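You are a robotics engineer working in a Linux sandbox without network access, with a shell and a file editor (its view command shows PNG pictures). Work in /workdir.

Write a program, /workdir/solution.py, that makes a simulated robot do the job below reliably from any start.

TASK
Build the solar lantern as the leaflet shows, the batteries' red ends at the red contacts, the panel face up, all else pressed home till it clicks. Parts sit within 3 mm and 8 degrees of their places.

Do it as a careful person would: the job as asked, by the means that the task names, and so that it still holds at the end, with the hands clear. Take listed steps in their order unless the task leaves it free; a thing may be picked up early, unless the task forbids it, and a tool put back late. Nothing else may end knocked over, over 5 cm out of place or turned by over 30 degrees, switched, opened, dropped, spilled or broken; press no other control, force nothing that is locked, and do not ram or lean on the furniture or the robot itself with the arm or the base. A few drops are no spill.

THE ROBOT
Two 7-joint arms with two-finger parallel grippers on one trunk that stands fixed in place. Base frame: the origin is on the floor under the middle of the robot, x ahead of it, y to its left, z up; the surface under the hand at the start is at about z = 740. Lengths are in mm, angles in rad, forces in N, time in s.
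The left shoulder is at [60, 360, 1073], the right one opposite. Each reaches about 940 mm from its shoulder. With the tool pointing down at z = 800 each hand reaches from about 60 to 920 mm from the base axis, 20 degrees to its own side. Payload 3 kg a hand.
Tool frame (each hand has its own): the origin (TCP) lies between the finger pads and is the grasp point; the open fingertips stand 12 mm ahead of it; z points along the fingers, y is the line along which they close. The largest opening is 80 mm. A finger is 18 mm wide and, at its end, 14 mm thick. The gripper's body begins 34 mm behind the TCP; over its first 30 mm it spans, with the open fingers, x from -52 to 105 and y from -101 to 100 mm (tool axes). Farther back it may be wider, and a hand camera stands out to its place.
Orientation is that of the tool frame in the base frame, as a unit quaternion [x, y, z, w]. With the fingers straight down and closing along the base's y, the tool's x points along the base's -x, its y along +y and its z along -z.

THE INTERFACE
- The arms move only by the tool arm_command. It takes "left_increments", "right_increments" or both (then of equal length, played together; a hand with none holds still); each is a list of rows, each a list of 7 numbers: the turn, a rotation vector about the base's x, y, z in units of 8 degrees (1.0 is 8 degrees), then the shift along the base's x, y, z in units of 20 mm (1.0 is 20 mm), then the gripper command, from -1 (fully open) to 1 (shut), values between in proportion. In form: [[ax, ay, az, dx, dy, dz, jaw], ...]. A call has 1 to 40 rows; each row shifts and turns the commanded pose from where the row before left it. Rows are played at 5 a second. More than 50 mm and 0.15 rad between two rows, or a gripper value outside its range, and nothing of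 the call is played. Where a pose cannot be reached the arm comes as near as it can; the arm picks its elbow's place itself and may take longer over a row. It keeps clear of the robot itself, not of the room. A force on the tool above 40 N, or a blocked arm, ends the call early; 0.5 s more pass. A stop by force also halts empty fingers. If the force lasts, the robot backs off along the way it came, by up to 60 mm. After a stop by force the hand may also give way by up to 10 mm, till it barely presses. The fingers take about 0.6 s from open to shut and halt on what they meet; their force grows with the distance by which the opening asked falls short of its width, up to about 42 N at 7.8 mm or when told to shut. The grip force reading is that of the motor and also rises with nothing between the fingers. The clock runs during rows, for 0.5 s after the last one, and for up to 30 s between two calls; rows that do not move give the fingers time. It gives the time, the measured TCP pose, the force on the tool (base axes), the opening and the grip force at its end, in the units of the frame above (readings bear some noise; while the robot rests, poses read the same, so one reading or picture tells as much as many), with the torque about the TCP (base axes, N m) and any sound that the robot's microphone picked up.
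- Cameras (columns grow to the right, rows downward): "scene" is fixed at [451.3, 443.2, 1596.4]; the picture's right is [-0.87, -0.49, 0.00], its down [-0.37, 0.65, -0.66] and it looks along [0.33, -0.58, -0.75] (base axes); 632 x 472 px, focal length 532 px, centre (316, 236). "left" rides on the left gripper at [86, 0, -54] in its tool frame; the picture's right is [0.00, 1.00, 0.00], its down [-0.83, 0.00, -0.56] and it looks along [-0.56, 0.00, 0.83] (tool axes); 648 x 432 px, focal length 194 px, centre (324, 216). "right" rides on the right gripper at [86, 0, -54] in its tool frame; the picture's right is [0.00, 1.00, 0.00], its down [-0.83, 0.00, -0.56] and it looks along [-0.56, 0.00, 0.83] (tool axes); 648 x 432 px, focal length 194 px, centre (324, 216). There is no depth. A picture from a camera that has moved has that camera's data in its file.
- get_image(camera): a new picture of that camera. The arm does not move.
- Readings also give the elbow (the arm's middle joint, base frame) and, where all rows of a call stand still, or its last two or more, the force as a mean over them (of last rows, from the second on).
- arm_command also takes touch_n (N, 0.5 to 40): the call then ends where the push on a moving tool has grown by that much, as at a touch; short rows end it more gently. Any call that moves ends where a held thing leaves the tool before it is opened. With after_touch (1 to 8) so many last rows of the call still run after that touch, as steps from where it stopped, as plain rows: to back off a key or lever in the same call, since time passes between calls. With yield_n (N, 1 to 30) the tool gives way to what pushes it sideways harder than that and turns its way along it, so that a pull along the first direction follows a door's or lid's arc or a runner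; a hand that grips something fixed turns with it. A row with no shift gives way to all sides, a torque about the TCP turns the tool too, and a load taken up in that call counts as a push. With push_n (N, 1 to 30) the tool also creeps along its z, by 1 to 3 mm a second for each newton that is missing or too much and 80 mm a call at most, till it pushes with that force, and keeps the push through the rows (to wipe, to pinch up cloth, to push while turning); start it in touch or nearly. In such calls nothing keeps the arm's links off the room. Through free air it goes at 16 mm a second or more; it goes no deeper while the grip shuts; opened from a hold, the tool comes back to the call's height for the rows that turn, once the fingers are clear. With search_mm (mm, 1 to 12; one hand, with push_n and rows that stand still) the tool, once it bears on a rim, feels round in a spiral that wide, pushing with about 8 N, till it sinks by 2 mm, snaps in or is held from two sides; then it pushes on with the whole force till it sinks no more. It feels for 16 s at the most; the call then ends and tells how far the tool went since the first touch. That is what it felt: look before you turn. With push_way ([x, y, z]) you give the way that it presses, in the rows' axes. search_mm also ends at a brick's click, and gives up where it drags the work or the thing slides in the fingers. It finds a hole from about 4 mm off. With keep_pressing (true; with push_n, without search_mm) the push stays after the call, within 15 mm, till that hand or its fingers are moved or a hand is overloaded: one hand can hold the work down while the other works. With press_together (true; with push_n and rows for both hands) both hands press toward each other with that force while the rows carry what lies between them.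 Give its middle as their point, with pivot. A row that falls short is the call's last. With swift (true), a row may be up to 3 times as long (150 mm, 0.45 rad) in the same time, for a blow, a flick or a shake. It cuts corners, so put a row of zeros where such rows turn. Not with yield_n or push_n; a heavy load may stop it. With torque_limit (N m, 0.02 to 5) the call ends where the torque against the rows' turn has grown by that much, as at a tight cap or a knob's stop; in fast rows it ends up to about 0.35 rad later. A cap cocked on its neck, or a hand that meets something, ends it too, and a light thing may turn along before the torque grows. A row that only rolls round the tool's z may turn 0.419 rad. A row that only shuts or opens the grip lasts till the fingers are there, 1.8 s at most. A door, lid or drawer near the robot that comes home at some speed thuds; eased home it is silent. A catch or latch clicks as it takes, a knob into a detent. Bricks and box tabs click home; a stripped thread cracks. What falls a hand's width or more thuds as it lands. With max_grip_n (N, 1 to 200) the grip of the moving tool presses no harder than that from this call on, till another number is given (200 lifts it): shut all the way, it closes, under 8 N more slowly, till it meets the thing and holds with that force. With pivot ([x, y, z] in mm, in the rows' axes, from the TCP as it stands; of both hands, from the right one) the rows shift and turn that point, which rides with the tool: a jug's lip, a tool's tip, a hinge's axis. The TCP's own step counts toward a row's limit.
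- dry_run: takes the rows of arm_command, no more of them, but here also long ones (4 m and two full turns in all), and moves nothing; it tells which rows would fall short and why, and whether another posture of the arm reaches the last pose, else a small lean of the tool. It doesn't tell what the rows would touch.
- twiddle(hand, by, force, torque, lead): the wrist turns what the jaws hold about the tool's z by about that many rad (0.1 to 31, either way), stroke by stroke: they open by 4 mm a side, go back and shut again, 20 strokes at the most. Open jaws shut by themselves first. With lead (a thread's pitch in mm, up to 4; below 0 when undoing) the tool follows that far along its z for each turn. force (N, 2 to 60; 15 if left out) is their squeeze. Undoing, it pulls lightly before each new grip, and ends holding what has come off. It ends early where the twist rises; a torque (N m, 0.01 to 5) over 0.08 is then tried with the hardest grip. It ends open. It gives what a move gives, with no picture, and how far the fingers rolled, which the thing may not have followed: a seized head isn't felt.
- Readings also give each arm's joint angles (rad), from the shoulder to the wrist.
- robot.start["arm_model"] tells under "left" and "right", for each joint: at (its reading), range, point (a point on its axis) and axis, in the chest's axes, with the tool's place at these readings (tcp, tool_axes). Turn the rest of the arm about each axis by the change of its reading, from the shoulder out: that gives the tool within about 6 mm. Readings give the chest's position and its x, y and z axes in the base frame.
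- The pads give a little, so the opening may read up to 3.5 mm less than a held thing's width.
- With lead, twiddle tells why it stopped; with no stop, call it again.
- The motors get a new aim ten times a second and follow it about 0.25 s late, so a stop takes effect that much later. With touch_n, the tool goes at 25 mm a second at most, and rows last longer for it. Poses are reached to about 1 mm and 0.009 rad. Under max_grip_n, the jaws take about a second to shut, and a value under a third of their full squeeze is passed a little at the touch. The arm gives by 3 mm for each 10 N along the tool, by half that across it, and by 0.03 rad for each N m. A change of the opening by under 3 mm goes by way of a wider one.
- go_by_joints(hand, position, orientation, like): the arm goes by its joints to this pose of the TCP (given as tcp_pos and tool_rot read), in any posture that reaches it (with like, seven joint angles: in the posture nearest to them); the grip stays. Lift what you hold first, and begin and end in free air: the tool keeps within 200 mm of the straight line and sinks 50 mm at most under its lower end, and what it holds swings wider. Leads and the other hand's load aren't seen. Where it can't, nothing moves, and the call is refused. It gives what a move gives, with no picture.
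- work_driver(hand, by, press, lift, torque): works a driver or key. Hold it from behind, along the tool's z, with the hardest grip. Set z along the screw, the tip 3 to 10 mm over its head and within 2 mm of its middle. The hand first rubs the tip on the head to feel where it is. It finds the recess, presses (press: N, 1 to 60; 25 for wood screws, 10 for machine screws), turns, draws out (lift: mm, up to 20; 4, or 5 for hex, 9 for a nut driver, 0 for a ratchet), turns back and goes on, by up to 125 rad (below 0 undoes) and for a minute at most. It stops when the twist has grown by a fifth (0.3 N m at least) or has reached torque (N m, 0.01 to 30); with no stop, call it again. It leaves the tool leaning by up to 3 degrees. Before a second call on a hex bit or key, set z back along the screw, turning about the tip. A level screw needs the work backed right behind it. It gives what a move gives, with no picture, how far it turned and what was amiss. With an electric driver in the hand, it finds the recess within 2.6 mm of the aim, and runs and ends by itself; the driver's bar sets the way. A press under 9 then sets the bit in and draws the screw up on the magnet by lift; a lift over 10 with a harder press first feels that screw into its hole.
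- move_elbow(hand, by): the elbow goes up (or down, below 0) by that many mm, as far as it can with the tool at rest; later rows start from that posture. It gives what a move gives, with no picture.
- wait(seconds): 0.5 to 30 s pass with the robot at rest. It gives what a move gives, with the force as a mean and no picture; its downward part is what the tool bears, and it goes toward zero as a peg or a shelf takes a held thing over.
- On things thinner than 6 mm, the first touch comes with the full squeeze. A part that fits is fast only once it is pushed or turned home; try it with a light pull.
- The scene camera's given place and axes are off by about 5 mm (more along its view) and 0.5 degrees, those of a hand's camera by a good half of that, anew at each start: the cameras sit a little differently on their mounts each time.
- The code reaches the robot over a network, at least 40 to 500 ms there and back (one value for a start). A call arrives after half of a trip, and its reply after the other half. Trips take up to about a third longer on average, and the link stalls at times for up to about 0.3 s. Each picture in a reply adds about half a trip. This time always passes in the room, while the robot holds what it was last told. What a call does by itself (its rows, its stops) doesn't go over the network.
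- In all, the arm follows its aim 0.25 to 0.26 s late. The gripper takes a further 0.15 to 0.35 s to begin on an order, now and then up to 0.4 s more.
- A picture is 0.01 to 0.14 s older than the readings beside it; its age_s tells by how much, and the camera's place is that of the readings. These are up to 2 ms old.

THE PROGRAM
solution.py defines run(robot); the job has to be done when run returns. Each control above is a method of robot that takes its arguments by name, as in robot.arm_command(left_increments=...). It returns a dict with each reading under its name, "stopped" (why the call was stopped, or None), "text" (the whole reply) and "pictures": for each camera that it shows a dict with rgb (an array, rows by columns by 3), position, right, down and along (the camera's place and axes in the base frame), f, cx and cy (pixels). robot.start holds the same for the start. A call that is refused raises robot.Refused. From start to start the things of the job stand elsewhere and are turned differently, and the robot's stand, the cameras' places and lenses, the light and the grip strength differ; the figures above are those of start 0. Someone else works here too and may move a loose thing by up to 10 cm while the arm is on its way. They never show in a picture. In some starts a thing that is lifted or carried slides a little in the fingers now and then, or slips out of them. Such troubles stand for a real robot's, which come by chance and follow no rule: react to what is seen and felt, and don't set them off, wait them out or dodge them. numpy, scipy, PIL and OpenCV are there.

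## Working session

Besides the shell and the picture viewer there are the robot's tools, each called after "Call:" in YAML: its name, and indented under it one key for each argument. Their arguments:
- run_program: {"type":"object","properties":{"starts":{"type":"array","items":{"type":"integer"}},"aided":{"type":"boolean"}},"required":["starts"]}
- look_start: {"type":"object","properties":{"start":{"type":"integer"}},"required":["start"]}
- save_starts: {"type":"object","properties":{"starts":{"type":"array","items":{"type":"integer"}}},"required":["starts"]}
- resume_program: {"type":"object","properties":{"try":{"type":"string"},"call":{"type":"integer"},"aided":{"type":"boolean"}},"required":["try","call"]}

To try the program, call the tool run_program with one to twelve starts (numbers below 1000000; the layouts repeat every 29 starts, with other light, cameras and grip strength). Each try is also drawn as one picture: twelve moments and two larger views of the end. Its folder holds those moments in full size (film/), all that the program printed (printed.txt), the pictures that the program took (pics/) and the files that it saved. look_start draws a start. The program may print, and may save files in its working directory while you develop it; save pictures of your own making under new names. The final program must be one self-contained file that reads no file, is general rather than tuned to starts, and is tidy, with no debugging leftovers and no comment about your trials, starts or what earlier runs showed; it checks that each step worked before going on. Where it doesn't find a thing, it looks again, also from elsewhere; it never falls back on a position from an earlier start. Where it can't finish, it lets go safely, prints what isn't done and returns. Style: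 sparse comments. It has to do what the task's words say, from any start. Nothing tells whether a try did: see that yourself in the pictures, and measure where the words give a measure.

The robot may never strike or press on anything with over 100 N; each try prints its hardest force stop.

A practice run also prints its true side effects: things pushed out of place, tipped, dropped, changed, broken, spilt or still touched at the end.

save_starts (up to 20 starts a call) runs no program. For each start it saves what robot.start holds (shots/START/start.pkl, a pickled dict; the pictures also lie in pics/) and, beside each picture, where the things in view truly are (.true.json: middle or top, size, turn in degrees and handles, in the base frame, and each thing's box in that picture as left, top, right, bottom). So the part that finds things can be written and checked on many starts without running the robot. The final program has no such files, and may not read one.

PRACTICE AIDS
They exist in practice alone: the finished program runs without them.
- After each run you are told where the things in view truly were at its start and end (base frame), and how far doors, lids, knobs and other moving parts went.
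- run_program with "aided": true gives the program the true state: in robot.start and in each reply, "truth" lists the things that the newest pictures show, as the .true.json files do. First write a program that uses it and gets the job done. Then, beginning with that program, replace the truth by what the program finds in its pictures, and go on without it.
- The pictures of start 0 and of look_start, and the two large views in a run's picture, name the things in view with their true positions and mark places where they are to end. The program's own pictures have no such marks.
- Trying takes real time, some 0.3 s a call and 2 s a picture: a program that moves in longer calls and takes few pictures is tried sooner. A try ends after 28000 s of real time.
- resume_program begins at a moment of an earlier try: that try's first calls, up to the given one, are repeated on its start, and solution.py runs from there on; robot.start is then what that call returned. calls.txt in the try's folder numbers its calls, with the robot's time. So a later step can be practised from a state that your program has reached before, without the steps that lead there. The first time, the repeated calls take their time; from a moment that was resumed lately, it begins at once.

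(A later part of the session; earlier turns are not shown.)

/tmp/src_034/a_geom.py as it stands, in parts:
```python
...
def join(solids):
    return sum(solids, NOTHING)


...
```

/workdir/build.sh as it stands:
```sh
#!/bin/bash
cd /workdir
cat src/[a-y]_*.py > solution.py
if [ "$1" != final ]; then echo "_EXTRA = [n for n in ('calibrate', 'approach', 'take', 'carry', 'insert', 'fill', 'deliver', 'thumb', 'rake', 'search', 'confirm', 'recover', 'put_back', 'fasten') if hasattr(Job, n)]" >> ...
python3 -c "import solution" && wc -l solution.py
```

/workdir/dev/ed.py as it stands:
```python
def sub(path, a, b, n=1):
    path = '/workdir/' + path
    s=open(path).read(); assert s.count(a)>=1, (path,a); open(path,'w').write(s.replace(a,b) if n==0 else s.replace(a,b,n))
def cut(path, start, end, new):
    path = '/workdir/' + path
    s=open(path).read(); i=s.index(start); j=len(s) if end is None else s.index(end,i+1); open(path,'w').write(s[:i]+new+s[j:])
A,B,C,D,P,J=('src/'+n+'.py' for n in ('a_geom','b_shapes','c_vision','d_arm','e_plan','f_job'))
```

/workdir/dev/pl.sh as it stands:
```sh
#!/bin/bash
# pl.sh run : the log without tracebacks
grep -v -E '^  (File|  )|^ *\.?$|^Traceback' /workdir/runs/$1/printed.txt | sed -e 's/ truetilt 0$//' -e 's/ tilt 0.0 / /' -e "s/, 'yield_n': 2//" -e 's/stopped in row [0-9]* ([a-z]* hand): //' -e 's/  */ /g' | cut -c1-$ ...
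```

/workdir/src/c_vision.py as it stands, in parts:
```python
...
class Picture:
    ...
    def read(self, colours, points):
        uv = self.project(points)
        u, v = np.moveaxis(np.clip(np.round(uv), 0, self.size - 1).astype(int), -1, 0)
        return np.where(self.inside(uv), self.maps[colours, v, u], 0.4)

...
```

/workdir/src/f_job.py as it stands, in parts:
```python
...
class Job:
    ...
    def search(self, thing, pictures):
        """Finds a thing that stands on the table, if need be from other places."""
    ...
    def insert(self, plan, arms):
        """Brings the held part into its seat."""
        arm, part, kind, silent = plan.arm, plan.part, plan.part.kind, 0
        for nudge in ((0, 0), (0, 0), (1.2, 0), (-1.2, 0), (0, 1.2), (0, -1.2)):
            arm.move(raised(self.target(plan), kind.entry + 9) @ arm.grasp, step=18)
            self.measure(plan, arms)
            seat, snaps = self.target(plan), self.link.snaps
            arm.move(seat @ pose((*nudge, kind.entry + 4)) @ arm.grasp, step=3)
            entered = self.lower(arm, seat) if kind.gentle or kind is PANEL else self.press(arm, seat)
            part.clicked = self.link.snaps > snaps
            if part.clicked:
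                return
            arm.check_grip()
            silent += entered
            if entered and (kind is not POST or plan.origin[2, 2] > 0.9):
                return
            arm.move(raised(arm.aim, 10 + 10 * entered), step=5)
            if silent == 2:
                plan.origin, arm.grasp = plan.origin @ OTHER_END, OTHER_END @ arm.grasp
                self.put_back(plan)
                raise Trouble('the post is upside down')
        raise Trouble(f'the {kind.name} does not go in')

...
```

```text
                                                                                                                                                                                                                                                                                                                                                                                                                                                                                                                                                                                                                                                                                                                                                                                                                                                                                                                                                                                                                                                                                                                                                                                                                                                                                                                                                                                                                                                                                                                                                                                                                                                                                                                                                                                                                                                                                                                                                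                                                                                                                                                                                                                                                                                                                                                                                                                                                                                                                                                                                                                                                  .

start 57: the program ran to its end; ended at 737 s after 360 calls; force stops 0; side effects: none; picture: runs/038_start57/film.png
truly, at the start (base frame, mm): lantern foot middle [733.0, -93.0, 756.0], turned -102.0 degrees; lantern solar panel middle [648.0, 78.0, 756.0], turned -79.0 degrees; red-ended battery middle [628.0, 180.0, 753.0], turned 11.0 degrees; red-ended battery middle [636.0, 135.0, 753.0], turned 11.0 degrees; lamp unit middle [828.0, 36.0, 774.0], turned -80.0 degrees; opal shade middle [771.0, 152.0, 776.0], turned -73.0 degrees; corner post middle [813.0, -256.0, 804.0], turned -80.0 degrees; corner post middle [820.0, -295.0, 804.0], turned -80.0 degrees; corner post middle [828.0, -335.0, 804.0], turned -80.0 degrees; corner post middle [835.0, -374.0, 804.0], turned -80.0 degrees; lantern roof middle [627.0, -281.0, 754.0], turned -101.0 degrees; panel frame middle [720.0, -418.0, 748.0], turned -71.0 degrees; parts rest middle [639.0, 121.0, 747.0], turned -79.0 degrees
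truly, at the end (base frame, mm): lantern foot middle [732.0, -93.0, 756.0], turned -102.0 degrees; lantern solar panel middle [732.0, -93.0, 872.0], turned -102.0 degrees; lamp unit middle [732.0, -93.0, 790.0], turned -102.0 degrees; opal shade middle [732.0, -93.0, 818.0], turned -102.0 degrees; corner post middle [782.0, -61.0, 803.0], turned -57.0 degrees; corner post middle [764.0, -143.0, 803.0], turned -72.0 degrees; corner post middle [700.0, -43.0, 803.0], turned -57.0 degrees; corner post middle [682.0, -125.0, 803.0], turned -57.0 degrees; lantern roof middle [732.0, -93.0, 861.0], turned -102.0 degrees; panel frame middle [732.0, -93.0, 869.0], turned -12.0 degrees
                                                                                                                                                                                                                                                                                                                                                                                                                                                                                                                                                                                                                                                                                                                                                                                                                                                                                                                                                                                                                                                                                                                                                                                                                                                                                                                                                                                                                                                                                                                                                                                                                                                                                                                                                                               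                                                                                                                                                                                                                                                                                                                                                                                                                                                                                                                                                                                                                                                                                                                                                                                                                   .

start 58: the program ran to its end; ended at 565 s after 371 calls; force stops 0; side effects: none; picture: runs/038_start58/film.png
truly, at the start (base frame, mm): lantern foot middle [786.0, -81.0, 756.0], turned -69.0 degrees; lantern solar panel middle [599.0, 0.0, 756.0], turned -95.0 degrees; red-ended battery middle [609.0, 104.0, 753.0], turned -5.0 degrees; red-ended battery middle [605.0, 59.0, 753.0], turned -5.0 degrees; lamp unit middle [734.0, 83.0, 774.0], turned -82.0 degrees; opal shade middle [805.0, 220.0, 776.0], turned -104.0 degrees; corner post middle [824.0, -282.0, 804.0], turned -57.0 degrees; corner post middle [846.0, -315.0, 804.0], turned -57.0 degrees; corner post middle [867.0, -349.0, 804.0], turned -57.0 degrees; corner post middle [889.0, -383.0, 804.0], turned -57.0 degrees; lantern roof middle [646.0, -276.0, 754.0], turned -92.0 degrees; panel frame middle [607.0, -407.0, 748.0], turned -105.0 degrees; parts rest middle [603.0, 44.0, 747.0], turned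 -95.0 degrees
truly, at the end (base frame, mm): lantern foot middle [786.0, -81.0, 756.0], turned -68.0 degrees; lantern solar panel middle [786.0, -81.0, 872.0], turned -68.0 degrees; lamp unit middle [786.0, -81.0, 790.0], turned -68.0 degrees; opal shade middle [786.0, -81.0, 818.0], turned -158.0 degrees; corner post middle [840.0, -104.0, 803.0], turned -38.0 degrees; corner post middle [809.0, -26.0, 803.0], turned -38.0 degrees; corner post middle [762.0, -135.0, 803.0], turned -23.0 degrees; corner post middle [731.0, -57.0, 803.0], turned -54.0 degrees; lantern roof middle [786.0, -81.0, 861.0], turned -68.0 degrees; panel frame middle [786.0, -81.0, 869.0], turned -68.0 degrees
                                                                                                                                                                                                                                                                                                                                                                                                                                                                                                                                                                                                                                                                                                                                                                                                                                                                                                                                                                                                                                                                                                                                                                                                                                                                                                                                                                                                                                                                                                                                                                                                                                                                                                                                                                    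                                                                                                                                                                                                                                                                                                                                                                                                                                                                                                                                                                                                                                                                                                                                                                                                                              .

start 59: the program ran to its end; ended at 817 s after 451 calls; force stops 0; side effects: none; picture: runs/038_start59/film.png
truly, at the start (base frame, mm): lantern foot middle [794.0, -117.0, 756.0], turned -101.0 degrees; lantern solar panel middle [688.0, 58.0, 756.0], turned -84.0 degrees; red-ended battery middle [677.0, 162.0, 753.0], turned 6.0 degrees; red-ended battery middle [682.0, 117.0, 753.0], turned 6.0 degrees; lamp unit middle [859.0, 42.0, 774.0], turned -83.0 degrees; opal shade middle [824.0, 155.0, 776.0], turned -124.0 degrees; corner post middle [815.0, -256.0, 804.0], turned -61.0 degrees; corner post middle [834.0, -291.0, 804.0], turned -61.0 degrees; corner post middle [853.0, -326.0, 804.0], turned -61.0 degrees; corner post middle [873.0, -362.0, 804.0], turned -61.0 degrees; lantern roof middle [609.0, -261.0, 754.0], turned -79.0 degrees; panel frame middle [702.0, -420.0, 748.0], turned -69.0 degrees; parts rest middle [684.0, 102.0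, 747.0], turned -84.0 degrees
truly, at the end (base frame, mm): lantern foot middle [796.0, -117.0, 756.0], turned -101.0 degrees; lantern solar panel middle [795.0, -117.0, 872.0], turned -101.0 degrees; lamp unit middle [796.0, -117.0, 790.0], turned -101.0 degrees; opal shade middle [796.0, -117.0, 818.0], turned 169.0 degrees; corner post middle [845.0, -84.0, 803.0], turned -41.0 degrees; corner post middle [829.0, -166.0, 803.0], turned -56.0 degrees; corner post middle [762.0, -68.0, 803.0], turned -56.0 degrees; corner post middle [746.0, -150.0, 803.0], turned -41.0 degrees; lantern roof middle [796.0, -117.0, 861.0], turned -101.0 degrees; panel frame middle [796.0, -117.0, 869.0], turned -101.0 degrees
                                                                                                                                                                                                                                                                                                                                                                                                                                                                                                                                                                                                                                                                                                                                                                                                                                                                                                                                                                                                                                                                                                                                                                                                                                                                                                                                                                                                                                                                                                                                                                                                                                                                                                                                          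                                                                                                                                                                                                                                                                                                                                                                                                                                                                                                                                                                                                                                                                                                                                                                                                                                                        .

start 60: the program ran to its end; ended at 641 s after 368 calls; force stops 0; side effects: none; picture: runs/038_start60/film.png
truly, at the start (base frame, mm): lantern foot middle [707.0, -108.0, 756.0], turned -88.0 degrees; lantern solar panel middle [680.0, 71.0, 756.0], turned -80.0 degrees; red-ended battery middle [662.0, 173.0, 753.0], turned 10.0 degrees; red-ended battery middle [670.0, 129.0, 753.0], turned 10.0 degrees; lamp unit middle [788.0, 29.0, 774.0], turned -92.0 degrees; opal shade middle [803.0, 216.0, 776.0], turned -101.0 degrees; corner post middle [801.0, -242.0, 804.0], turned -74.0 degrees; corner post middle [812.0, -280.0, 804.0], turned -74.0 degrees; corner post middle [823.0, -319.0, 804.0], turned -74.0 degrees; corner post middle [834.0, -357.0, 804.0], turned -74.0 degrees; lantern roof middle [630.0, -264.0, 754.0], turned -66.0 degrees; panel frame middle [683.0, -420.0, 748.0], turned -80.0 degrees; parts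 rest middle [672.0, 114.0, 747.0], turned -80.0 degrees
truly, at the end (base frame, mm): lantern foot middle [705.0, -109.0, 756.0], turned -88.0 degrees; lantern solar panel middle [705.0, -109.0, 872.0], turned -89.0 degrees; lamp unit middle [705.0, -109.0, 790.0], turned -88.0 degrees; opal shade middle [705.0, -109.0, 818.0], turned -88.0 degrees; corner post middle [748.0, -149.0, 803.0], turned -73.0 degrees; corner post middle [745.0, -65.0, 803.0], turned -58.0 degrees; corner post middle [664.0, -152.0, 803.0], turned -58.0 degrees; corner post middle [661.0, -68.0, 803.0], turned -58.0 degrees; lantern roof middle [705.0, -109.0, 861.0], turned -89.0 degrees; panel frame middle [705.0, -109.0, 869.0], turned -89.0 degrees
                                                                                                                                                                                                                                                                                                                                                                                                                                                                                                                                                                                                                                                                                                                                                                                                                                                                                                                                                                                                                                                                                                                                                                                                                                                                                                                                                                                                                                                                                                                                                                                                                                                                                                                     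                                                                                                                                                                                                                                                                                                                                                                                                                                                                                                                                                                                                                                                                                                                                                                                                                                                                             .
```

```bash
cd /workdir; N=1500 python3 dev/sm.py 038; rm -rf /tmp/src_038; cp -r src /tmp/src_038
```

```text
038_start46  |SHlR t |BAr tPP* |BAr tP* U |LAr tP* |SHl t C(T,0.63,2.4) [shade] tt* |POr t*P |POr t*P |POr tP* |POr tP* |ROr t C(T,0.86,2.2) [roof ] tt* |PVr s0.53 s0.57 tt C(T,0.58,2.1) |FRr tt C(T,0.83,2.5) [panel] tt* END 632|730
038_start47  |BAr tP* U |BAl tP* |LAl t*P |SHl t C(T,0.76,2.5) [shade] tt* |POr tP* |POr t*P |POr tP* |POr tP* |ROr s0.49 slid(-0,7,0°) t C(T,0.93,1.9) [roof ] t5* |PVr t C(T,0.58,1.1) |FRr t {#356p} C(T,0.99,1.7) [panel] t* [lamp ] t* END 567|614
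038_start48  |BAr tP* |BAr tP* U |LAl h(post h 0.58) tP* |SHr t3 C(T,0.69,2.5) [shade] tt* |POr tP* |POr tP* |POr t*P |POr tP* |ROr t C(T,0.87,1.6) [roof ] t6* |PVr t4 slid(-4,4,11°) tppt*t [lamp ] t10 [roof ] t10 [shade] t* |FRr t {#410pp} C(T,0.86,1.6) [panel] t** [lamp ] t10 [panel] t10 [roof ] t10 [shade] t6* END 995|1024
038_start52  |BAr tP* |BAl tP* U |LAl h(post h 0.49) t*P |SHl tt C(T,0.87,2.2) [shade] tt* |POr tP* |POr t*P |POr t*P |POr tP* |ROr t C(T,0.75,1.8) [roof ] t4pt5* [lamp ] t* |PVr s0.57 t C(T,0.41,0.8) |FRr t C(T,0.88,1.6) [panel] t3* END 699|732
038_start53  |BAr tP* |BAr tP* U U |LAl tP* |SHl t C(T,0.85,2.0) [shade] tt* |POr t*P |POr t*P |POr t*P |POr tP* |ROr t C(T,0.91,1.8) [roof ] tt* |PVr t C(T,0.49,3.0) |FRr t C(T,0.97,2.1) [panel] tt* END 620|687
038_start54  |BAr tP* |BAr tP* |LAl tPP* |SHl t C(T,0.85,2.4) [shade] t3* |POr t*P |POr t*P |POr tP* |POr tP* U |ROr t C(T,0.87,1.4) [roof ] t10* |PVr ttppt C(T,0.57,2.3) [lamp ] t* [roof ] t10 [shade] t5* |FRr tt C(T,0.96,1.8) [panel] tt* END 782|838
038_start55  |BAr tP* U |BAl tP* |LAl tP* |SHl t3 C(T,0.75,2.5) [shade] t4* |POr t*P |POr t*P |POr tP* |POr t*P |ROr t C(T,0.92,2.2) [roof ] t9* |PVr t C(T,0.66,1.3) |FRr t C(T,0.88,1.8) [panel] tt* END 596|658
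038_start56  |BAr tP* U |BAlR t |BAr tP* |LAr t*P |SHl t C(T,0.81,2.4) [shade] t* U |POr tP* |POr t*P |POr t*P |POr tP* |ROr t C(T,0.81,1.5) [roof ] t7* |PVr s0.51 s0.51 t3 C(T,0.58,2.5) |FRr t C(T,0.93,2.1) [panel] t* END 793|832
038_start57  |BAr tP* |BAr tP* |LAl t*P |SHl t C(T,0.79,2.2) [shade] tt* U |POr t*P |POr t*P |POr t*P |POr t*P |ROr t C(T,0.92,1.9) [roof ] t4* |PVr t C(T,0.63,1.3) |FRr t C(T,0.91,1.8) [panel] tt* END 737|763
038_start58  |BAr tP* |BAr tP* |LAr t*P |SHl t C(T,0.49,2.1) [shade] t* |POr tP* |POr t*P |POr t*P |POr t*P |ROr t C(T,0.95,1.9) [roof ] t5* |PVr t C(T,0.48,1.0) |FRr tt C(T,0.85,1.7) [panel] tt* END 565|630
038_start59  |BAlR t |BAr h(battery a 0.97) |BAr tP* U |BAr tP* |LAl tP* |SHlR t |SHr t5 C(T,0.71,2.3) [shade] t3* |POr t*P |POr tP* |POr tP* |POr tP* |ROr t C(T,0.85,2.0) [roof ] t5p* [lamp ] t* |PVr t C(T,0.57,2.5) |FRr t C(T,0.87,3.0) [panel] tt* END 817|878
038_start60  |BAr tP* |BAl tP* U |LAl t*P |SHl t C(T,0.85,2.6) [shade] t4* |POr t*P |POr t*P |POr t*P |POr tP* |ROr t C(T,0.84,2.2) U [roof ] tt* |PVr s0.57 t C(T,0.54,2.0) |FRr t C(T,0.88,1.7) [panel] tt* END 640|697
```

```bash
cd /workdir && dev/pl.sh 038_start48 220 | grep -A26 "PLAN solar" | cut -c1-200; echo; dev/pl.sh 038_start54 220 | grep -A18 "PLAN solar" | cut -c1-200
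```

```text
[618|633] PLAN solar panel right last=True cost 1.8 lean 0 then 0 tilted 0 to [772.2 -89.5 870.3] call 313
[621|636] pic 77 sure 0.99 parts rest at [611.3 9.5 747.5] yaw -101.1 tilt 0.0
[624|639] pic 78 sure 0.97 parts rest at [610.8 9.4 747.5] yaw -100.1 tilt 0.0
[626|642] #319 r {'touch_n': 4} at [603.8, -36.2, 769.3] F [0.4, -0.6, 0.9] w 60.4 
[637|652] pic 79 sure 0.90 foot at [772. -89.6 756.5] yaw -86.2 tilt 0.0
[646|660] watch [(array([773.3, 71.7, 946. ]), -90, 40)] worker 4
[646|664] pic 81 foot 0.87 at [772.1 -89.5 756.5] yaw -86.0 tilt 0.0
[646|664] held 0.62 w 42.6 slid [-1.1 -0.3 -0.3] [-0.1 -0.1 0. ] solar panel at [774.6 -89.7 922.9] yaw -85.7 tilt 0.4
[650|670] pic 83 foot 0.88 at [772.1 -89.8 756.5] yaw -86.1 tilt 0.0
[650|670] held 0.66 w 42.6 slid [-1.7 -0.6 -0.4] [ 0.2 0. -0.2] solar panel at [772.7 -90.6 884.9] yaw -86.0 tilt 0.0
[653|675] #334 r {'touch_n': 2} at [770.1, -89.6, 886.1] F [0.1, -0.1, 0.7] w 42.6 touch; 
[656|676] #335 r {'touch_n': 2} at [770.9, -89.8, 885.7] F [0.4, 0.1, 0.0] w 42.6 touch; 
[657|678] #336 r {'touch_n': 2.5} at [771.0, -89.8, 885.5] F [0.6, 0.2, 0.4] w 42.6 touch; 
[659|681] #337 r {'touch_n': 2.5} at [771.2, -89.8, 885.2] F [0.3, 0.3, -0.5] w 42.6 touch; 
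[664|688] pic 85 foot 0.89 at [772. -89.8 756.5] yaw -86.0 tilt 0.0
[664|688] held 0.61 w 42.6 slid [-4.2 -0.8 4.1] [ 0.3 11.1 -0.2] solar panel at [773.1 -89.5 881.8] yaw -86.0 tilt 11.1
[667|694] #343 r {'touch_n': 2} at [768.8, -89.2, 888.5] F [0.2, -0.1, -0.4] w 42.6 pop, pop touch;
[670|696] #344 r {'touch_n': 2} at [768.5, -89.1, 888.1] F [0.7, -0.2, 0.2] w 42.6 snap touch; 
[672|700] #345 r {'touch_n': 2.5} at [769.0, -88.9, 886.1] F [0.4, 0.5, 0.5] w 42.6 touch; 
[686|709] THUMB lamp unit 3.5
[701|722] #354 r {'touch_n': 2} at [725.5, -94.0, 782.2] F [0.0, 0.0, -0.6] w 0.0 touch;
[704|723] #355 r {'touch_n': 2} at [725.5, -93.8, 782.2] F [-0.5, -1.2, 0.3] w 0.0 touch; 
[706|725] #356 r {'touch_n': 2} at [725.6, -93.8, 782.3] F [-0.8, -0.5, -0.1] w 0.0 touch; 
[708|729] #357 r {'touch_n': 2.5} at [725.7, -93.7, 782.7] F [-0.7, -0.5, -0.6] w 0.0 touch; 
[709|731] #358 r {'touch_n': 2.5} at [726.1, -93.7, 782.9] F [-0.2, 0.4, 0.0] w 0.0 touch; 
[711|733] #359 r {'touch_n': 3} at [726.1, -93.6, 782.9] F [0.0, 0.4, -0.1] w 0.0 touch; 
[712|735] #360 r {'touch_n': 3} at [726.1, -93.7, 783.0] F [-0.1, -0.6, 0.6] w 0.0 touch; 

[580|628] PLAN solar panel right last=True cost 3.4 lean 0 then 0 tilted 0 to [725. -80. 870.3] call 318
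[584|632] pic 77 sure 0.99 parts rest at [635.8 98.6 747.5] yaw -57.1 tilt 0.0
[586|635] pic 78 sure 0.95 parts rest at [635.5 98.8 747.5] yaw -57.3 tilt 0.0
[588|637] #324 r {'touch_n': 4} at [660.4, 60.8, 770.0] F [0.4, 0.0, 0.3] w 60.5 
[605|654] pic 79 sure 0.94 foot at [724.7 -80.1 756.5] yaw -91.9 tilt 0.0
[611|661] watch [(array([568.3, -77.7, 942.5]), 0, 40)] worker 88
[611|664] pic 81 foot 0.91 at [724.7 -80.1 756.5] yaw -91.8 tilt 0.0
[611|664] held 0.66 w 42.9 slid [-1.4 -0.3 -1.2] [-0. -0.5 0.4] solar panel at [726.9 -79.2 921. ] yaw 87.8 tilt 0.2
[615|669] pic 83 foot 0.87 at [724.8 -80.2 756.5] yaw -91.8 tilt 0.0
[615|669] held 0.72 w 42.9 slid [-0.9 -0.4 -1.8] [ 0.1 -0.4 0.4] solar panel at [724.4 -80.1 887.8] yaw 88.3 tilt 0.1
[618|675] #341 r {'touch_n': 2} at [723.5, -80.9, 885.7] F [-0.2, -0.3, -0.6] w 42.9 touch; 
[621|677] #342 r {'touch_n': 2} at [723.5, -81.0, 884.7] F [0.5, 0.0, -0.3] w 42.9 pop, pop touch; 
[622|679] #343 r {'touch_n': 2.5} at [723.6, -81.1, 883.9] F [0.7, -0.6, 0.7] w 42.9 
[628|684] CONFIRM True clicked False sure 0.57 misfit 2.3 solar panel at [724.3 -82. 871.6] yaw 89.0 tilt 2.1
[634|688] THUMB lamp unit 3.5
[645|699] #354 r {'touch_n': 2} at [678.2, -79.8, 782.5] F [-1.1, -0.1, 0.5] w 0.3 snap touch;
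[651|702] THUMB roof 3.5
[660|712] #361 r {'touch_n': 2} at [726.2, -79.5, 872.5] F [-0.5, 0.1, 0.5] w 68.3 touch;
[665|714] #362 r {'touch_n': 2} at [726.3, -79.9, 872.5] F [0.8, 0.3, 0.8] w 68.3 touch; 
```

```bash
cd /workdir && python3 - <<'EOF'
exec(open('dev/ed.py').read())
sub(J, "            part.clicked = self.link.snaps > snaps\n", "            part.clicked = kind.press > 0 and self.link.snaps > snaps\n")
EOF
cat dev/x_drop.py; grep -l -E "the held thing left" runs/0{2,3}*/printed.txt | while read f; do grep -q DEVDROP $f || { echo $f; grep -E "slipped out;|RETRIEVED|Not done" $f | cut -c1-150 | head -4; }; done
```

```text
import random as _rnd
_drop = {'left': None, 'rng': None}
_tk = Job.take
def _tk2(job, plan):
    _tk(job, plan)
    if _drop['left'] is None:
        _drop['rng'] = g = _rnd.Random(int(job.foot.T[0, 3]) // 4 + _SEED); _drop['left'] = list(_WHAT)
    if plan.seat is not None and plan.part.kind in _drop['left']:
        _drop['left'].remove(plan.part.kind); arm = plan.arm; goal = job.target(plan)
        way = passage(arm, raised(goal, hover(goal, job.others(plan.part))) @ arm.grasp, job.others(plan.part) + job.partner(arm).solids().grown(10))
        poses = arm.route(way, 42); k = _drop['rng'].randint(0, len(poses) * 4 // 5)
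        if k > 2: arm.play(poses[:k - 2])
        arm.opening = plan.part.kind.width + 10
        arm.play(poses[max(k - 2, 0):k + 3]); _log('DEVDROP', plan.part.kind.name, k, len(poses), arm.T[:3, 3]); arm.jaws(0)
        arm.check_grip()
Job.take = _tk2
runs/027_start12/printed.txt
the solar panel slipped out; trying again
runs/030_start27/printed.txt
the solar panel slipped out; trying again
[727|813]   RETRIEVED solar panel at [ 758.5 -124.   872.2] yaw -85.0 tilt 1.2
runs/036_start46/printed.txt
the solar panel slipped out; trying again
[1096|1360]   RETRIEVED solar panel at [ 685.3 -333.5  741.7] yaw -111.3 tilt 176.7
Not done: solar panel, panel frame (no way to bring the solar panel to its place)
```

```bash
cd /workdir && for f in runs/*/printed.txt; do grep -q DEVDROP $f && continue; n=$(grep -c -E "slipped out;|left the tool" $f); [ $n -gt 0 ] && { echo "== $f"; grep -E "left the tool|slipped out;" $f | cut -c1-150 | head -3; }; done; ls runs | sed 's/_.*//' | uniq -c | tr '\n' ' '; echo; for f in runs/*/printed.txt; do grep -q DEVDROP $f && dirname $f | sed 's/.*\///; s/_.*//'; done | uniq | tr '\n' ' '
```

```text
== runs/014_start6/printed.txt
[353|485]    #216 r {} at [830.8, -71.3, 995.7] F [0.3, 1.8, 0.7] w 0.3 thud stopped in row 16 (right hand): the held thing left the tool; the comm
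the post slipped out; trying again
== runs/027_start1/printed.txt
the post slipped out; trying again
== runs/027_start12/printed.txt
[463|465]    #265 r {} at [688.4, -82.0, 979.0] F [-0.5, -1.4, 0.4] w 0.1 thud stopped in row 11 (right hand): the held thing left the tool; the comm
the solar panel slipped out; trying again
== runs/030_start27/printed.txt
[669|757]    #355 r {} at [759.8, -124.8, 897.4] F [0.4, -0.2, 0.1] w 0.0  stopped in row 4 (right hand): the held thing left the tool; the comma
the solar panel slipped out; trying again
== runs/036_start46/printed.txt
[821|1046]    #455 r {} at [724.0, -59.0, 929.3] F [0.5, -0.9, 0.3] w 0.0 thud stopped in row 9 (right hand): the held thing left the tool; the comma
the solar panel slipped out; trying again
      1 003       1 004       1 005       1 006       1 007       1 008       1 009       3 010       4 011       3 012       8 013       6 014       1 015       1 016       1 017       1 018       1 019       1 020       1 021       1 022       1 023       1 024       1 025       1 026       6 027       6 028       6 029       6 030       1 031       1 032       6 033       8 034       6 035      12 036       1 037      12 038 
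029 033 035 
```

```bash
cd /workdir && cat > /tmp/slides.py <<'EOF'
import glob,re
def nums(s): return [float(x) for x in re.findall(r'-?\d+\.?\d*',s)]
tot={}
for f in sorted(glob.glob('runs/0[123]*/printed.txt')):
    if int(f[5:8])<12: continue
    first=True; ev=[]; last=None
    txt=open(f).read()
    for l in txt.split('\n'):
        if ' PLAN ' in l: first=True; last=None; touched=False
        if 'touch;' in l and not first: touched=True
        m=re.search(r'held (\S+) w (\S+) slid (\[.*?\]) (\[.*?\]) (\w+ ?\w*?) at',l)
        if m and not touched:
            s=nums(m[3]); r=nums(m[4])
            if first: tot[m[5]]=tot.get(m[5],0)+1
            if (abs(s[2])>3 or abs(s[0])>3.5 or abs(r[1])>4) and not (last and abs(last[2]-s[2])<2): ev.append(f"{m[5]}({s[0]:.0f},{s[2]:.0f},{r[1]:.0f}°{'' if first else ' late'})")
            last=s; first=False
        if 'slipped out;' in l and 'DEVDROP' not in txt: ev.append('OUT '+l[4:14])
    if ev: print(f[5:-12],' '.join(ev))
print(tot)
EOF
python3 /tmp/slides.py
```

```text
012_start1 post(5,10,-6°) post(-1,16,-5° late)
012_start2 solar panel(-9,4,-1°)
014_start6 lamp unit(4,20,-0°) OUT post slipp post(4,18,0°)
027_start1 OUT post slipp
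027_start12 OUT solar pane solar panel(-8,5,-3°) solar panel(-0,1,4° late)
027_start13 solar panel(-13,21,-30° late)
027_start2 solar panel(-8,5,-4°) solar panel(-16,10,-5° late)
029_start21 post(0,10,1°)
030_start26 post(1,7,0° late)
030_start27 OUT solar pane
030_start32 solar panel(-8,4,10° late)
033_start10 post(2,13,-1°) post(3,15,-0°)
033_start24 post(0,11,0°)
033_start5 lamp unit(8,16,-0°) post(1,4,-0°)
034_start24 post(-0,11,0°)
034_start35 post(2,10,-1°)
035_start3 solar panel(4,-0,-1°)
035_start5 post(6,0,0°)
035_start8 solar panel(5,-6,-5°) solar panel(4,-2,-4° late)
035_start9 post(-6,-0,1°)
036_start46 post(2,18,1°) OUT solar pane
038_start47 roof(-0,7,0° late)
{'battery': 175, 'lamp unit': 73, 'shade': 77, 'post': 276, 'roof': 73, 'solar panel': 58, 'panel frame': 52}
```

```bash
cd /workdir && for f in runs/0{27,29,33,35}*/printed.txt; do echo "${f:5:12} $(grep -E "DEVDROP|RETRIEVED|^Not done" $f | sed -E 's/.*DEVDROP ([a-z ]*) .*/| DD \1/; s/.*RETRIEVED ([a-z ]*) at (\[[^]]*\]) yaw [^ ]* tilt ([0-9]*).*/t\3/; s/^Not done.*\((.*)\)/FAIL \1/' | tr '\n' ' ' | cut -c1-220)"; done
```

```text
027_start1/p FAIL no way to bring the post to its place 
027_start11/ 
027_start12/ 
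027_start13/ FAIL cannot find the solar panel 
027_start2/p FAIL cannot find the solar panel 
027_start7/p FAIL no way to bring the battery to its place 
029_start16/ | DD battery t0 t0 | DD shade t0 | DD post t90 FAIL no way to bring the post to its place 
029_start19/ | DD battery t2 t17 FAIL no way to bring the battery to its place 
029_start20/ | DD battery t13 | DD lamp unit t119 FAIL no way to bring the lamp unit to its place 
029_start21/ | DD battery t0 | DD lamp unit t0 | DD shade t0 | DD post t12 | DD roof t0 | DD solar panel t0 FAIL no way to bring the solar panel to its place 
029_start22/ | DD battery t0 | DD lamp unit t119 FAIL no way to bring the lamp unit to its place 
029_start23/ | DD battery t0 | DD lamp unit t0 | DD shade t0 | DD post t90 FAIL no way to bring the post to its place 
033_start10/ | DD lamp unit t0 | DD post t90 t3 t90 t90 t90 t90 t90 FAIL things do not stay put 
033_start24/ | DD lamp unit t0 t0 | DD post t82 t80 t100 t80 t81 t81 t82 t90 t89 t90 t90 t90 t90 t90 t90 FAIL no clear way for the right arm 
033_start3/p | DD lamp unit t0 | DD post t0 | DD solar panel t155 FAIL no way to bring the solar panel to its place 
033_start5/p | DD lamp unit t0 t0 | DD post t0 | DD solar panel t8 FAIL no way to bring the solar panel to its place 
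033_start8/p | DD lamp unit t0 | DD post t72 t3 Not done: a click is missing after the post t4 t4 t4 t4 t4 t4 t4 t4 t4 t4 t4 FAIL the roof is not seen in its seat 
033_start9/p | DD lamp unit t0 FAIL no way to bring the lamp unit to its place 
035_start10/ | DD lamp unit t0 | DD post t113 t90 | DD solar panel t0 t0 t0 
035_start24/ | DD lamp unit t0 | DD post t90 | DD solar panel t0 t0 t1 t0 
035_start3/p | DD lamp unit t0 | DD post t0 | DD solar panel t1 
035_start5/p | DD lamp unit t0 | DD post t21 t5 | DD solar panel t2 
035_start8/p | DD lamp unit t0 | DD post t3 | DD solar panel t0 
035_start9/p | DD lamp unit t0 | DD post t104 | DD solar panel t0 t0 
```

```bash
cd /workdir && (cat dev/x_drop.py; echo "_SEED, _WHAT = 5, [BATTERY, SHADE, POST, ROOF, FRAME]") > /tmp/x.py; ./build.sh /tmp/x.py
```

```text
1891 solution.py
```

Call:
run_program:
  starts: [16,19,20,21,22,23]
  aided: true

```text
start 16: the program ran to its end; ended at 522 s after 228 calls; force stops 0; side effects: none; picture: runs/039_start16/film.png
truly, at the start (base frame, mm): lantern foot middle [741.0, -109.0, 756.0], turned -82.0 degrees; lantern solar panel middle [690.0, 124.0, 756.0], turned -55.0 degrees; red-ended battery middle [630.0, 210.0, 753.0], turned 35.0 degrees; red-ended battery middle [656.0, 173.0, 753.0], turned 35.0 degrees; lamp unit middle [799.0, 64.0, 774.0], turned -82.0 degrees; opal shade middle [833.0, 226.0, 776.0], turned -117.0 degrees; corner post middle [843.0, -177.0, 804.0], turned -85.0 degrees; corner post middle [847.0, -217.0, 804.0], turned -85.0 degrees; corner post middle [850.0, -257.0, 804.0], turned -85.0 degrees; corner post middle [853.0, -297.0, 804.0], turned -85.0 degrees; lantern roof middle [736.0, -268.0, 754.0], turned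 -103.0 degrees; panel frame middle [804.0, -447.0, 748.0], turned -67.0 degrees; parts rest middle [665.0, 160.0, 747.0], turned -55.0 degrees
truly, at the end (base frame, mm): lantern foot middle [741.0, -109.0, 756.0], turned -82.0 degrees; lantern solar panel middle [718.0, 196.0, 756.0], turned -79.0 degrees; red-ended battery middle [691.0, 295.0, 753.0], turned 16.0 degrees; red-ended battery middle [699.0, 273.0, 753.0], turned 16.0 degrees; lamp unit middle [799.0, 64.0, 774.0], turned -82.0 degrees; opal shade middle [833.0, 226.0, 776.0], turned -117.0 degrees; corner post middle [843.0, -177.0, 804.0], turned -85.0 degrees; corner post middle [847.0, -217.0, 804.0], turned -85.0 degrees; corner post middle [850.0, -257.0, 804.0], turned -85.0 degrees; corner post middle [853.0, -297.0, 804.0], turned -85.0 degrees; lantern roof middle [736.0, -268.0, 754.0], turned -103.0 degrees; panel frame middle [804.0, -447.0, 748.0], turned -67.0 degrees; parts rest middle [709.0, 238.0, 747.0], turned -74.0 degrees
                                                                                                                                                                                                                                                                                                                                                                                                                                                                                                                                                                                                                                                                                                                                                                                                                                                                                                                                                                                                                                                                                                                                                                                                                                                                                                                                                                                                                     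                                                                                                                                                                                                                                                                                                                                                                                                                                                                                                                                                                                                                                                                                                                                                                                                                                                                                                                                                                                                                                                                                                                                                                             .

start 19: the program ran to its end; ended at 495 s after 211 calls; force stops 0; side effects: none; picture: runs/039_start19/film.png
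truly, at the start (base frame, mm): lantern foot middle [774.0, -89.0, 756.0], turned -86.0 degrees; lantern solar panel middle [603.0, -34.0, 756.0], turned -100.0 degrees; red-ended battery middle [621.0, 68.0, 753.0], turned -10.0 degrees; red-ended battery middle [613.0, 24.0, 753.0], turned -10.0 degrees; lamp unit middle [815.0, 96.0, 774.0], turned -76.0 degrees; opal shade middle [693.0, 175.0, 776.0], turned -89.0 degrees; corner post middle [859.0, -235.0, 804.0], turned -100.0 degrees; corner post middle [852.0, -274.0, 804.0], turned -100.0 degrees; corner post middle [845.0, -313.0, 804.0], turned -100.0 degrees; corner post middle [838.0, -353.0, 804.0], turned -100.0 degrees; lantern roof middle [729.0, -288.0, 754.0], turned -77.0 degrees; panel frame middle [734.0, -426.0, 748.0], turned -124.0 degrees; parts rest middle [610.0, 9.0, 747.0], turned -100.0 degrees
truly, at the end (base frame, mm): lantern foot middle [774.0, -89.0, 756.0], turned -86.0 degrees; lantern solar panel middle [602.0, -36.0, 756.0], turned -100.0 degrees; red-ended battery middle [620.0, 67.0, 753.0], turned -10.0 degrees; red-ended battery middle [614.0, 31.0, 754.0], turned -36.0 degrees; lamp unit middle [815.0, 96.0, 774.0], turned -76.0 degrees; opal shade middle [645.0, 241.0, 776.0], turned -88.0 degrees; corner post middle [859.0, -235.0, 804.0], turned -100.0 degrees; corner post middle [852.0, -274.0, 804.0], turned -100.0 degrees; corner post middle [845.0, -313.0, 804.0], turned -100.0 degrees; corner post middle [838.0, -353.0, 804.0], turned -100.0 degrees; lantern roof middle [729.0, -288.0, 754.0], turned -77.0 degrees; panel frame middle [734.0, -426.0, 748.0], turned -124.0 degrees
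                                                                                                                                                                                                                                                                                                                                                                                                                                                                                                                                                                                                                                                                                                                                                                                                                                                                                                                                                                                                                                                                                                                                                                                                                                                                                                                                                                                                                                                                                                                                                                                                                                                                                                                                                                                                                                                                                                                                                                                                                                                                                                                                                                                                                                                                                                                                                                                                                                                                                                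                                                                                                  .

start 20: the program ran to its end; ended at 622 s after 301 calls; force stops 0; side effects: none; picture: runs/039_start20/film.png
truly, at the start (base frame, mm): lantern foot middle [775.0, -73.0, 756.0], turned -90.0 degrees; lantern solar panel middle [632.0, 41.0, 756.0], turned -95.0 degrees; red-ended battery middle [641.0, 145.0, 753.0], turned -5.0 degrees; red-ended battery middle [637.0, 100.0, 753.0], turned -5.0 degrees; lamp unit middle [800.0, 43.0, 774.0], turned -87.0 degrees; opal shade middle [815.0, 169.0, 776.0], turned -114.0 degrees; corner post middle [859.0, -264.0, 804.0], turned -121.0 degrees; corner post middle [839.0, -298.0, 804.0], turned -121.0 degrees; corner post middle [818.0, -332.0, 804.0], turned -121.0 degrees; corner post middle [798.0, -367.0, 804.0], turned -121.0 degrees; lantern roof middle [670.0, -288.0, 754.0], turned -95.0 degrees; panel frame middle [686.0, -408.0, 748.0], turned -98.0 degrees; parts rest middle [636.0, 85.0, 747.0], turned -95.0 degrees; post holder middle [828.0, -315.0, 752.0], turned -121.0 degrees
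truly, at the end (base frame, mm): lantern foot middle [776.0, -72.0, 756.0], turned -90.0 degrees; lantern solar panel middle [632.0, 42.0, 756.0], turned -94.0 degrees; lamp unit middle [776.0, -72.0, 790.0], turned -90.0 degrees; opal shade middle [814.0, 78.0, 767.0], turned -112.0 degrees; corner post middle [859.0, -264.0, 804.0], turned -121.0 degrees; corner post middle [839.0, -298.0, 804.0], turned -121.0 degrees; corner post middle [818.0, -332.0, 804.0], turned -121.0 degrees; corner post middle [798.0, -367.0, 804.0], turned -121.0 degrees; lantern roof middle [670.0, -288.0, 754.0], turned -95.0 degrees; panel frame middle [686.0, -408.0, 748.0], turned -98.0 degrees
                                                                                                                                                                                                                                                                                                                                                                                                                                                                                                                                                                                                                                                                                                                                                                                                                                                                                                                                                                                                                                                                                                                                                                                                                                                                                                                                                                                                                                                                                                                                                                                                                                                                                                                                                                             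                                                                                                                                                                                                                                                                                                                                                                                                                                                                                                                                                                                                                                                                                                                                                                                                                     .

start 21: the program ran to its end; ended at 1121 s after 604 calls; force stops 0; side effects: none; picture: runs/039_start21/film.png
truly, at the start (base frame, mm): lantern foot middle [715.0, -88.0, 756.0], turned -84.0 degrees; lantern solar panel middle [691.0, 46.0, 756.0], turned -66.0 degrees; red-ended battery middle [648.0, 141.0, 753.0], turned 24.0 degrees; red-ended battery middle [667.0, 99.0, 753.0], turned 24.0 degrees; lamp unit middle [852.0, -25.0, 774.0], turned -77.0 degrees; opal shade middle [895.0, 87.0, 776.0], turned -67.0 degrees; corner post middle [824.0, -258.0, 804.0], turned -95.0 degrees; corner post middle [820.0, -298.0, 804.0], turned -95.0 degrees; corner post middle [817.0, -338.0, 804.0], turned -95.0 degrees; corner post middle [814.0, -378.0, 804.0], turned -95.0 degrees; lantern roof middle [672.0, -223.0, 754.0], turned -82.0 degrees; panel frame middle [632.0, -366.0, 748.0], turned -89.0 degrees; parts rest middle [673.0, 86.0, 747.0], turned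 -66.0 degrees
truly, at the end (base frame, mm): lantern foot middle [715.0, -88.0, 756.0], turned -84.0 degrees; lantern solar panel middle [715.0, -88.0, 872.0], turned -84.0 degrees; lamp unit middle [715.0, -88.0, 790.0], turned -85.0 degrees; opal shade middle [715.0, -88.0, 818.0], turned -85.0 degrees; corner post middle [677.0, -134.0, 803.0], turned -84.0 degrees; corner post middle [752.0, -42.0, 803.0], turned -100.0 degrees; corner post middle [761.0, -126.0, 803.0], turned -84.0 degrees; corner post middle [669.0, -50.0, 803.0], turned 110.0 degrees; lantern roof middle [715.0, -88.0, 861.0], turned -84.0 degrees; panel frame middle [715.0, -88.0, 869.0], turned -84.0 degrees
                                                                                                                                                                                                                                                                                                                                                                                                                                                                                                                                                                                                                                                                                                                                                                                                                                                                                                                                                                                                                                                                                                                                                                                                                                                                                                                                                                                                                                                                                                                                                                                                                                                                                                                                                                    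                                                                                                                                                                                                                                                                                                                                                                                                                                                                                                                                                                                                                                                                                                                                                                                                                              .

start 22: the program ran to its end; ended at 1296 s after 666 calls; force stops 0; side effects: none; picture: runs/039_start22/film.png
truly, at the start (base frame, mm): lantern foot middle [744.0, -78.0, 756.0], turned -110.0 degrees; lantern solar panel middle [649.0, 105.0, 756.0], turned -92.0 degrees; red-ended battery middle [652.0, 209.0, 753.0], turned -2.0 degrees; red-ended battery middle [651.0, 164.0, 753.0], turned -2.0 degrees; lamp unit middle [757.0, 94.0, 774.0], turned -118.0 degrees; opal shade middle [787.0, 189.0, 776.0], turned -98.0 degrees; corner post middle [840.0, -289.0, 804.0], turned -104.0 degrees; corner post middle [830.0, -328.0, 804.0], turned -104.0 degrees; corner post middle [821.0, -367.0, 804.0], turned -104.0 degrees; corner post middle [811.0, -406.0, 804.0], turned -104.0 degrees; lantern roof middle [650.0, -281.0, 754.0], turned -96.0 degrees; panel frame middle [730.0, -396.0, 748.0], turned -87.0 degrees; parts rest middle [651.0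, 149.0, 747.0], turned -92.0 degrees; post holder middle [826.0, -348.0, 752.0], turned -104.0 degrees
truly, at the end (base frame, mm): lantern foot middle [744.0, -77.0, 756.0], turned -110.0 degrees; lantern solar panel middle [744.0, -77.0, 872.0], turned -111.0 degrees; lamp unit middle [744.0, -77.0, 790.0], turned 159.0 degrees; opal shade middle [744.0, -77.0, 818.0], turned -111.0 degrees; corner post middle [798.0, -52.0, 803.0], turned -50.0 degrees; corner post middle [719.0, -23.0, 803.0], turned -80.0 degrees; corner post middle [769.0, -131.0, 803.0], turned -95.0 degrees; corner post middle [690.0, -102.0, 803.0], turned -78.0 degrees; lantern roof middle [744.0, -77.0, 861.0], turned -111.0 degrees; panel frame middle [744.0, -77.0, 869.0], turned -21.0 degrees; parts rest middle [651.0, 148.0, 747.0], turned -92.0 degrees
                                                                                                                                                                                                                                                                                                                                                                                                                                                                                                                                                                                                                                                                                                                                                                                                                                                                                                                                                                                                                                                                                                                                                                                                                                                                                                                                                                                                                                                                                                                                                                                                         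                                                                                                                                                                                                                                                                                                                                                                                                                                                                                                                                                                                                                                                                                                                                                                                                                                                                                                                                                                                         .

start 23: the program ran to its end; ended at 1405 s after 692 calls; force stops 0; side effects: none; picture: runs/039_start23/film.png
truly, at the start (base frame, mm): lantern foot middle [752.0, -66.0, 756.0], turned -107.0 degrees; lantern solar panel middle [694.0, 115.0, 756.0], turned -67.0 degrees; red-ended battery middle [654.0, 211.0, 753.0], turned 23.0 degrees; red-ended battery middle [671.0, 169.0, 753.0], turned 23.0 degrees; lamp unit middle [820.0, 59.0, 774.0], turned -93.0 degrees; opal shade middle [827.0, 173.0, 776.0], turned -113.0 degrees; corner post middle [826.0, -292.0, 804.0], turned -98.0 degrees; corner post middle [820.0, -332.0, 804.0], turned -98.0 degrees; corner post middle [814.0, -371.0, 804.0], turned -98.0 degrees; corner post middle [809.0, -411.0, 804.0], turned -98.0 degrees; lantern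 roof middle [612.0, -231.0, 754.0], turned -83.0 degrees; panel frame middle [698.0, -389.0, 748.0], turned -86.0 degrees; parts rest middle [677.0, 155.0, 747.0], turned -67.0 degrees
truly, at the end (base frame, mm): lantern foot middle [752.0, -65.0, 756.0], turned -106.0 degrees; lantern solar panel middle [752.0, -65.0, 872.0], turned -106.0 degrees; lamp unit middle [752.0, -65.0, 790.0], turned -106.0 degrees; opal shade middle [752.0, -65.0, 818.0], turned -106.0 degrees; corner post middle [724.0, -13.0, 803.0], turned -76.0 degrees; corner post middle [781.0, -117.0, 803.0], turned -91.0 degrees; corner post middle [804.0, -37.0, 803.0], turned -91.0 degrees; corner post middle [700.0, -94.0, 803.0], turned 126.0 degrees; lantern roof middle [752.0, -65.0, 861.0], turned -106.0 degrees; panel frame middle [752.0, -65.0, 869.0], turned -106.0 degrees
                                                                                                                                                                                                                                                                                                                                                                                                                                                                                                                                                                                                                                                                                                                                                                                                                                                                                                                                                                                                                                                                                                                                                                                                                                                                                                                                                                                                                                                                                                                                                                                     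                                                                                                                                                                                                                                                                                                                                                                                                                                                                                                                                                                                                                                                                                                                                                                                                                                                                                                                                                                                                             .
```

```bash
cd /workdir && ./build.sh; N=1300 python3 dev/sm.py 039 | sed -E 's/(NOPLAN RAKED False[^!]*![^!]*! ?){2,}/ ...x /'
```

```text
1872 solution.py
039_start16  |BAr DD battery tu0.91 h(battery a 0.00) FOUND(1.7 [-0.1 0.1 0.3] yaw -0.3 truetilt 136) NOPLAN tt tu0.66 h(battery a 0.64) FOUND(15.2 [ 4.4 -6.7 -4.3] yaw 25.0 truetilt 5) RAKED True U |BAr h(parts r 0.00) h(parts r 0.00) h(parts r 0.00) h(parts r 0.00) h(parts r 0.00) h(parts r 0.26) h(parts r 0.27) h(parts r 0.29) !search cannot find the parts rest! |BAr h(parts r 0.00) h(parts r 0.00) h(parts r 0.00) h(parts r 0.00) h(parts r 0.00) h(parts r 0.28) h(parts r 0.27) h(parts r 0.29) !search cannot find the parts rest! |BAr h(parts r 0.00) h(parts r 0.00) h(parts r 0.00) U h(parts r 0.00) h(parts r 0.00) h(parts r 0.29) h(parts r 0.29) h(parts r 0.27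) !search cannot find the parts rest! |BAr h(parts r 0.00) h(parts r 0.00) h(parts r 0.00) h(parts r 0.00) h(parts r 0.00) U h(parts r 0.30) h(parts r 0.30) h(parts r 0.32) !search cannot find the parts rest! !fill cannot find the parts rest! Not done: battery, battery, lamp unit, shade, post, post, post, post, roof, solar panel, panel frame (cannot find the parts rest) END 522|441
039_start19  |BAr DD battery tu0.89 h(battery a 0.00) FOUND(13.9 [-0.8 0.2 -0.1] yaw 0.3 truetilt 153) |SHlR t U |BAr !take the grip on the battery is 17.3 mm wide! tu0.87 h(battery a 0.00) FOUND(5.6 [-0.2 -0.5 -0.5] yaw 0.0 truetilt 1)  ...x !fill no way to bring the battery to its place! Not done: battery, battery, lamp unit, shade, post, post, post, post, roof, solar panel, panel frame (no way to bring the battery to its place) END 495|449
039_start20  |BAr DD battery tu0.92 h(battery a 0.00) FOUND(8.8 [-0.3 0.2 -0.1] yaw 0.7 truetilt 5) U |BAr tP* |BAr tP* U |LAl t*P |SHl DD shade U U tu0.90 h(shade a 0.94) FOUND(90.0 [0.3 0.3 0. ] yaw 29.1 truetilt 90)  ...x !fill no way to bring the shade to its place! Not done: shade, post, post, post, post, roof, solar panel, panel frame (no way to bring the shade to its place) END 622|541
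039_start21  |BAr DD battery tu0.91 h(battery a 0.00) FOUND(1.6 [-0.1 0.2 0.1] yaw -0.1 truetilt 32) U |BAr tP* U |BAr tP* |LAr tP* |SHl DD shade tu0.83 h(shade a 0.90) FOUND(0.0 [ 0.2 -0.2 -0. ] yaw -0.4 truetilt 0) |SHl t C(T,0.84,2.2) [shade] tt* U |POr {#236T} DD post tu0.77 h(post a 0.93) FOUND(90.0 [ 0.3 -0.1 -0.1] yaw 0.0 truetilt 90) |POr tP* |POr t*P |POr tP* |POrR t |POr tPtP* |ROr DD roof tu0.88 h(roof a 0.98) FOUND(0.0 [ 0.3 -0.1 -1. ] yaw 0.6 truetilt 0) U |ROr h(roof a 1.00) |ROr t C(T,0.85,1.8) [roof ] tt* |PVl s0.55 E(-0,-2,2) slid(5,-2,-1°) t C(T,0.48,2.0) |FRr DD panel tu0.91 h(panel f 0.94) FOUND(0.0 [-0.2 -0.4 0.5] yaw -0.2 truetilt 0) |FRr t C(T,0.87,1.8) [panel] t* END 1121|1137
039_start22  |BAr DD battery U tu0.75 h(battery a 0.91) FOUND(0.0 [-0.1 0.3 0. ] yaw -0.1 truetilt 121) |BAlR t |BAr tP* |BAlR h(battery a 0.88) |BArR t |BAr tP* U |LAl |LAl tP* |SHl {#231T} DD shade tu0.85 h(shade a 0.79) FOUND(0.2 [-0.5 -0.6 0.8] yaw 0.2 truetilt 0) U |SHr t C(T,0.72,2.1) [shade] tt* |POr DD post U tu0.86 h(post a 0.00) FOUND(12.8 [ 0.3 -0.3 0.3] yaw 0.0 truetilt 13) |POr t*P |POr t*P |POr t*P |POr tP* |ROr {#476T} DD roof tu0.85 h(roof a 0.00) FOUND(0.0 [0.5 0.2 0.3] yaw -0.1 truetilt 0) |ROr t C(T,0.79,1.9) [roof ] t3pt6* [lamp ] t* |PVr t C(T,0.60,2.7) |FRr {#599T} DD panel tu0.92 h(panel f 0.95) FOUND(0.0 [-0.3 -0.1 0.5] yaw -0.3 truetilt 0) |FRr t C(T,0.93,1.7) [panel] t* U END 1296|1301
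039_start23  |BAr DD battery tu0.89 h(battery a 0.88) FOUND(0.0 [-0.3 -0.3 0. ] yaw -0.4 truetilt 4) U |BAr tP* |BAl tP* |LAl h(post h 0.50) tP* |SHl {#170T} DD shade U tu0.82 h(shade a 0.85) FOUND(0.0 [-0.6 -0.8 0. ] yaw -0.5 truetilt 0) |SHl t C(T,0.86,2.7) [shade] t5* |POr {#257T} DD post tu0.65 h(post a 0.00) FOUND(35.0 [-0.4 0.2 0.5] yaw -0.0 truetilt 35) |POr t*P |POr t*P |POr h(post a 0.96) |POr tPt*P |POr h(post a 0.81) |POr h(post a 0.68) |POr |POr |POr |POr h(post a 0.65) |POr |POr h(post a 0.65) |POr h(post a 0.85) |POr h(post a 0.62) !approach the post does not stay put! |POr h(post a 0.41) tu0.82 h(post a 0.29) FOUND(108.4 [1.4 0.4 0.1] yaw 0.0 truetilt 108) |POr tP* |ROr {#496T} DD roof tu0.89 h(roof a 0.99) FOUND(0.0 [-0.4 0.5 -1. ] yaw -0.4 truetilt 0) U |ROr t C(T,0.74,2.0) [roof ] t3pt6* [lamp ] t* |PVr s0.55 E(3,-0,0) s0.53 t C(T,0.63,1.6) |FRr {#623T} DD panel tu0.94 h(panel f 0.96) FOUND(0.0 [ 0.1 -0.6 0.5] yaw -0.5 truetilt 0) |FRr t C(T,0.84,1.7) [panel] t4* U END 1405|1400
```

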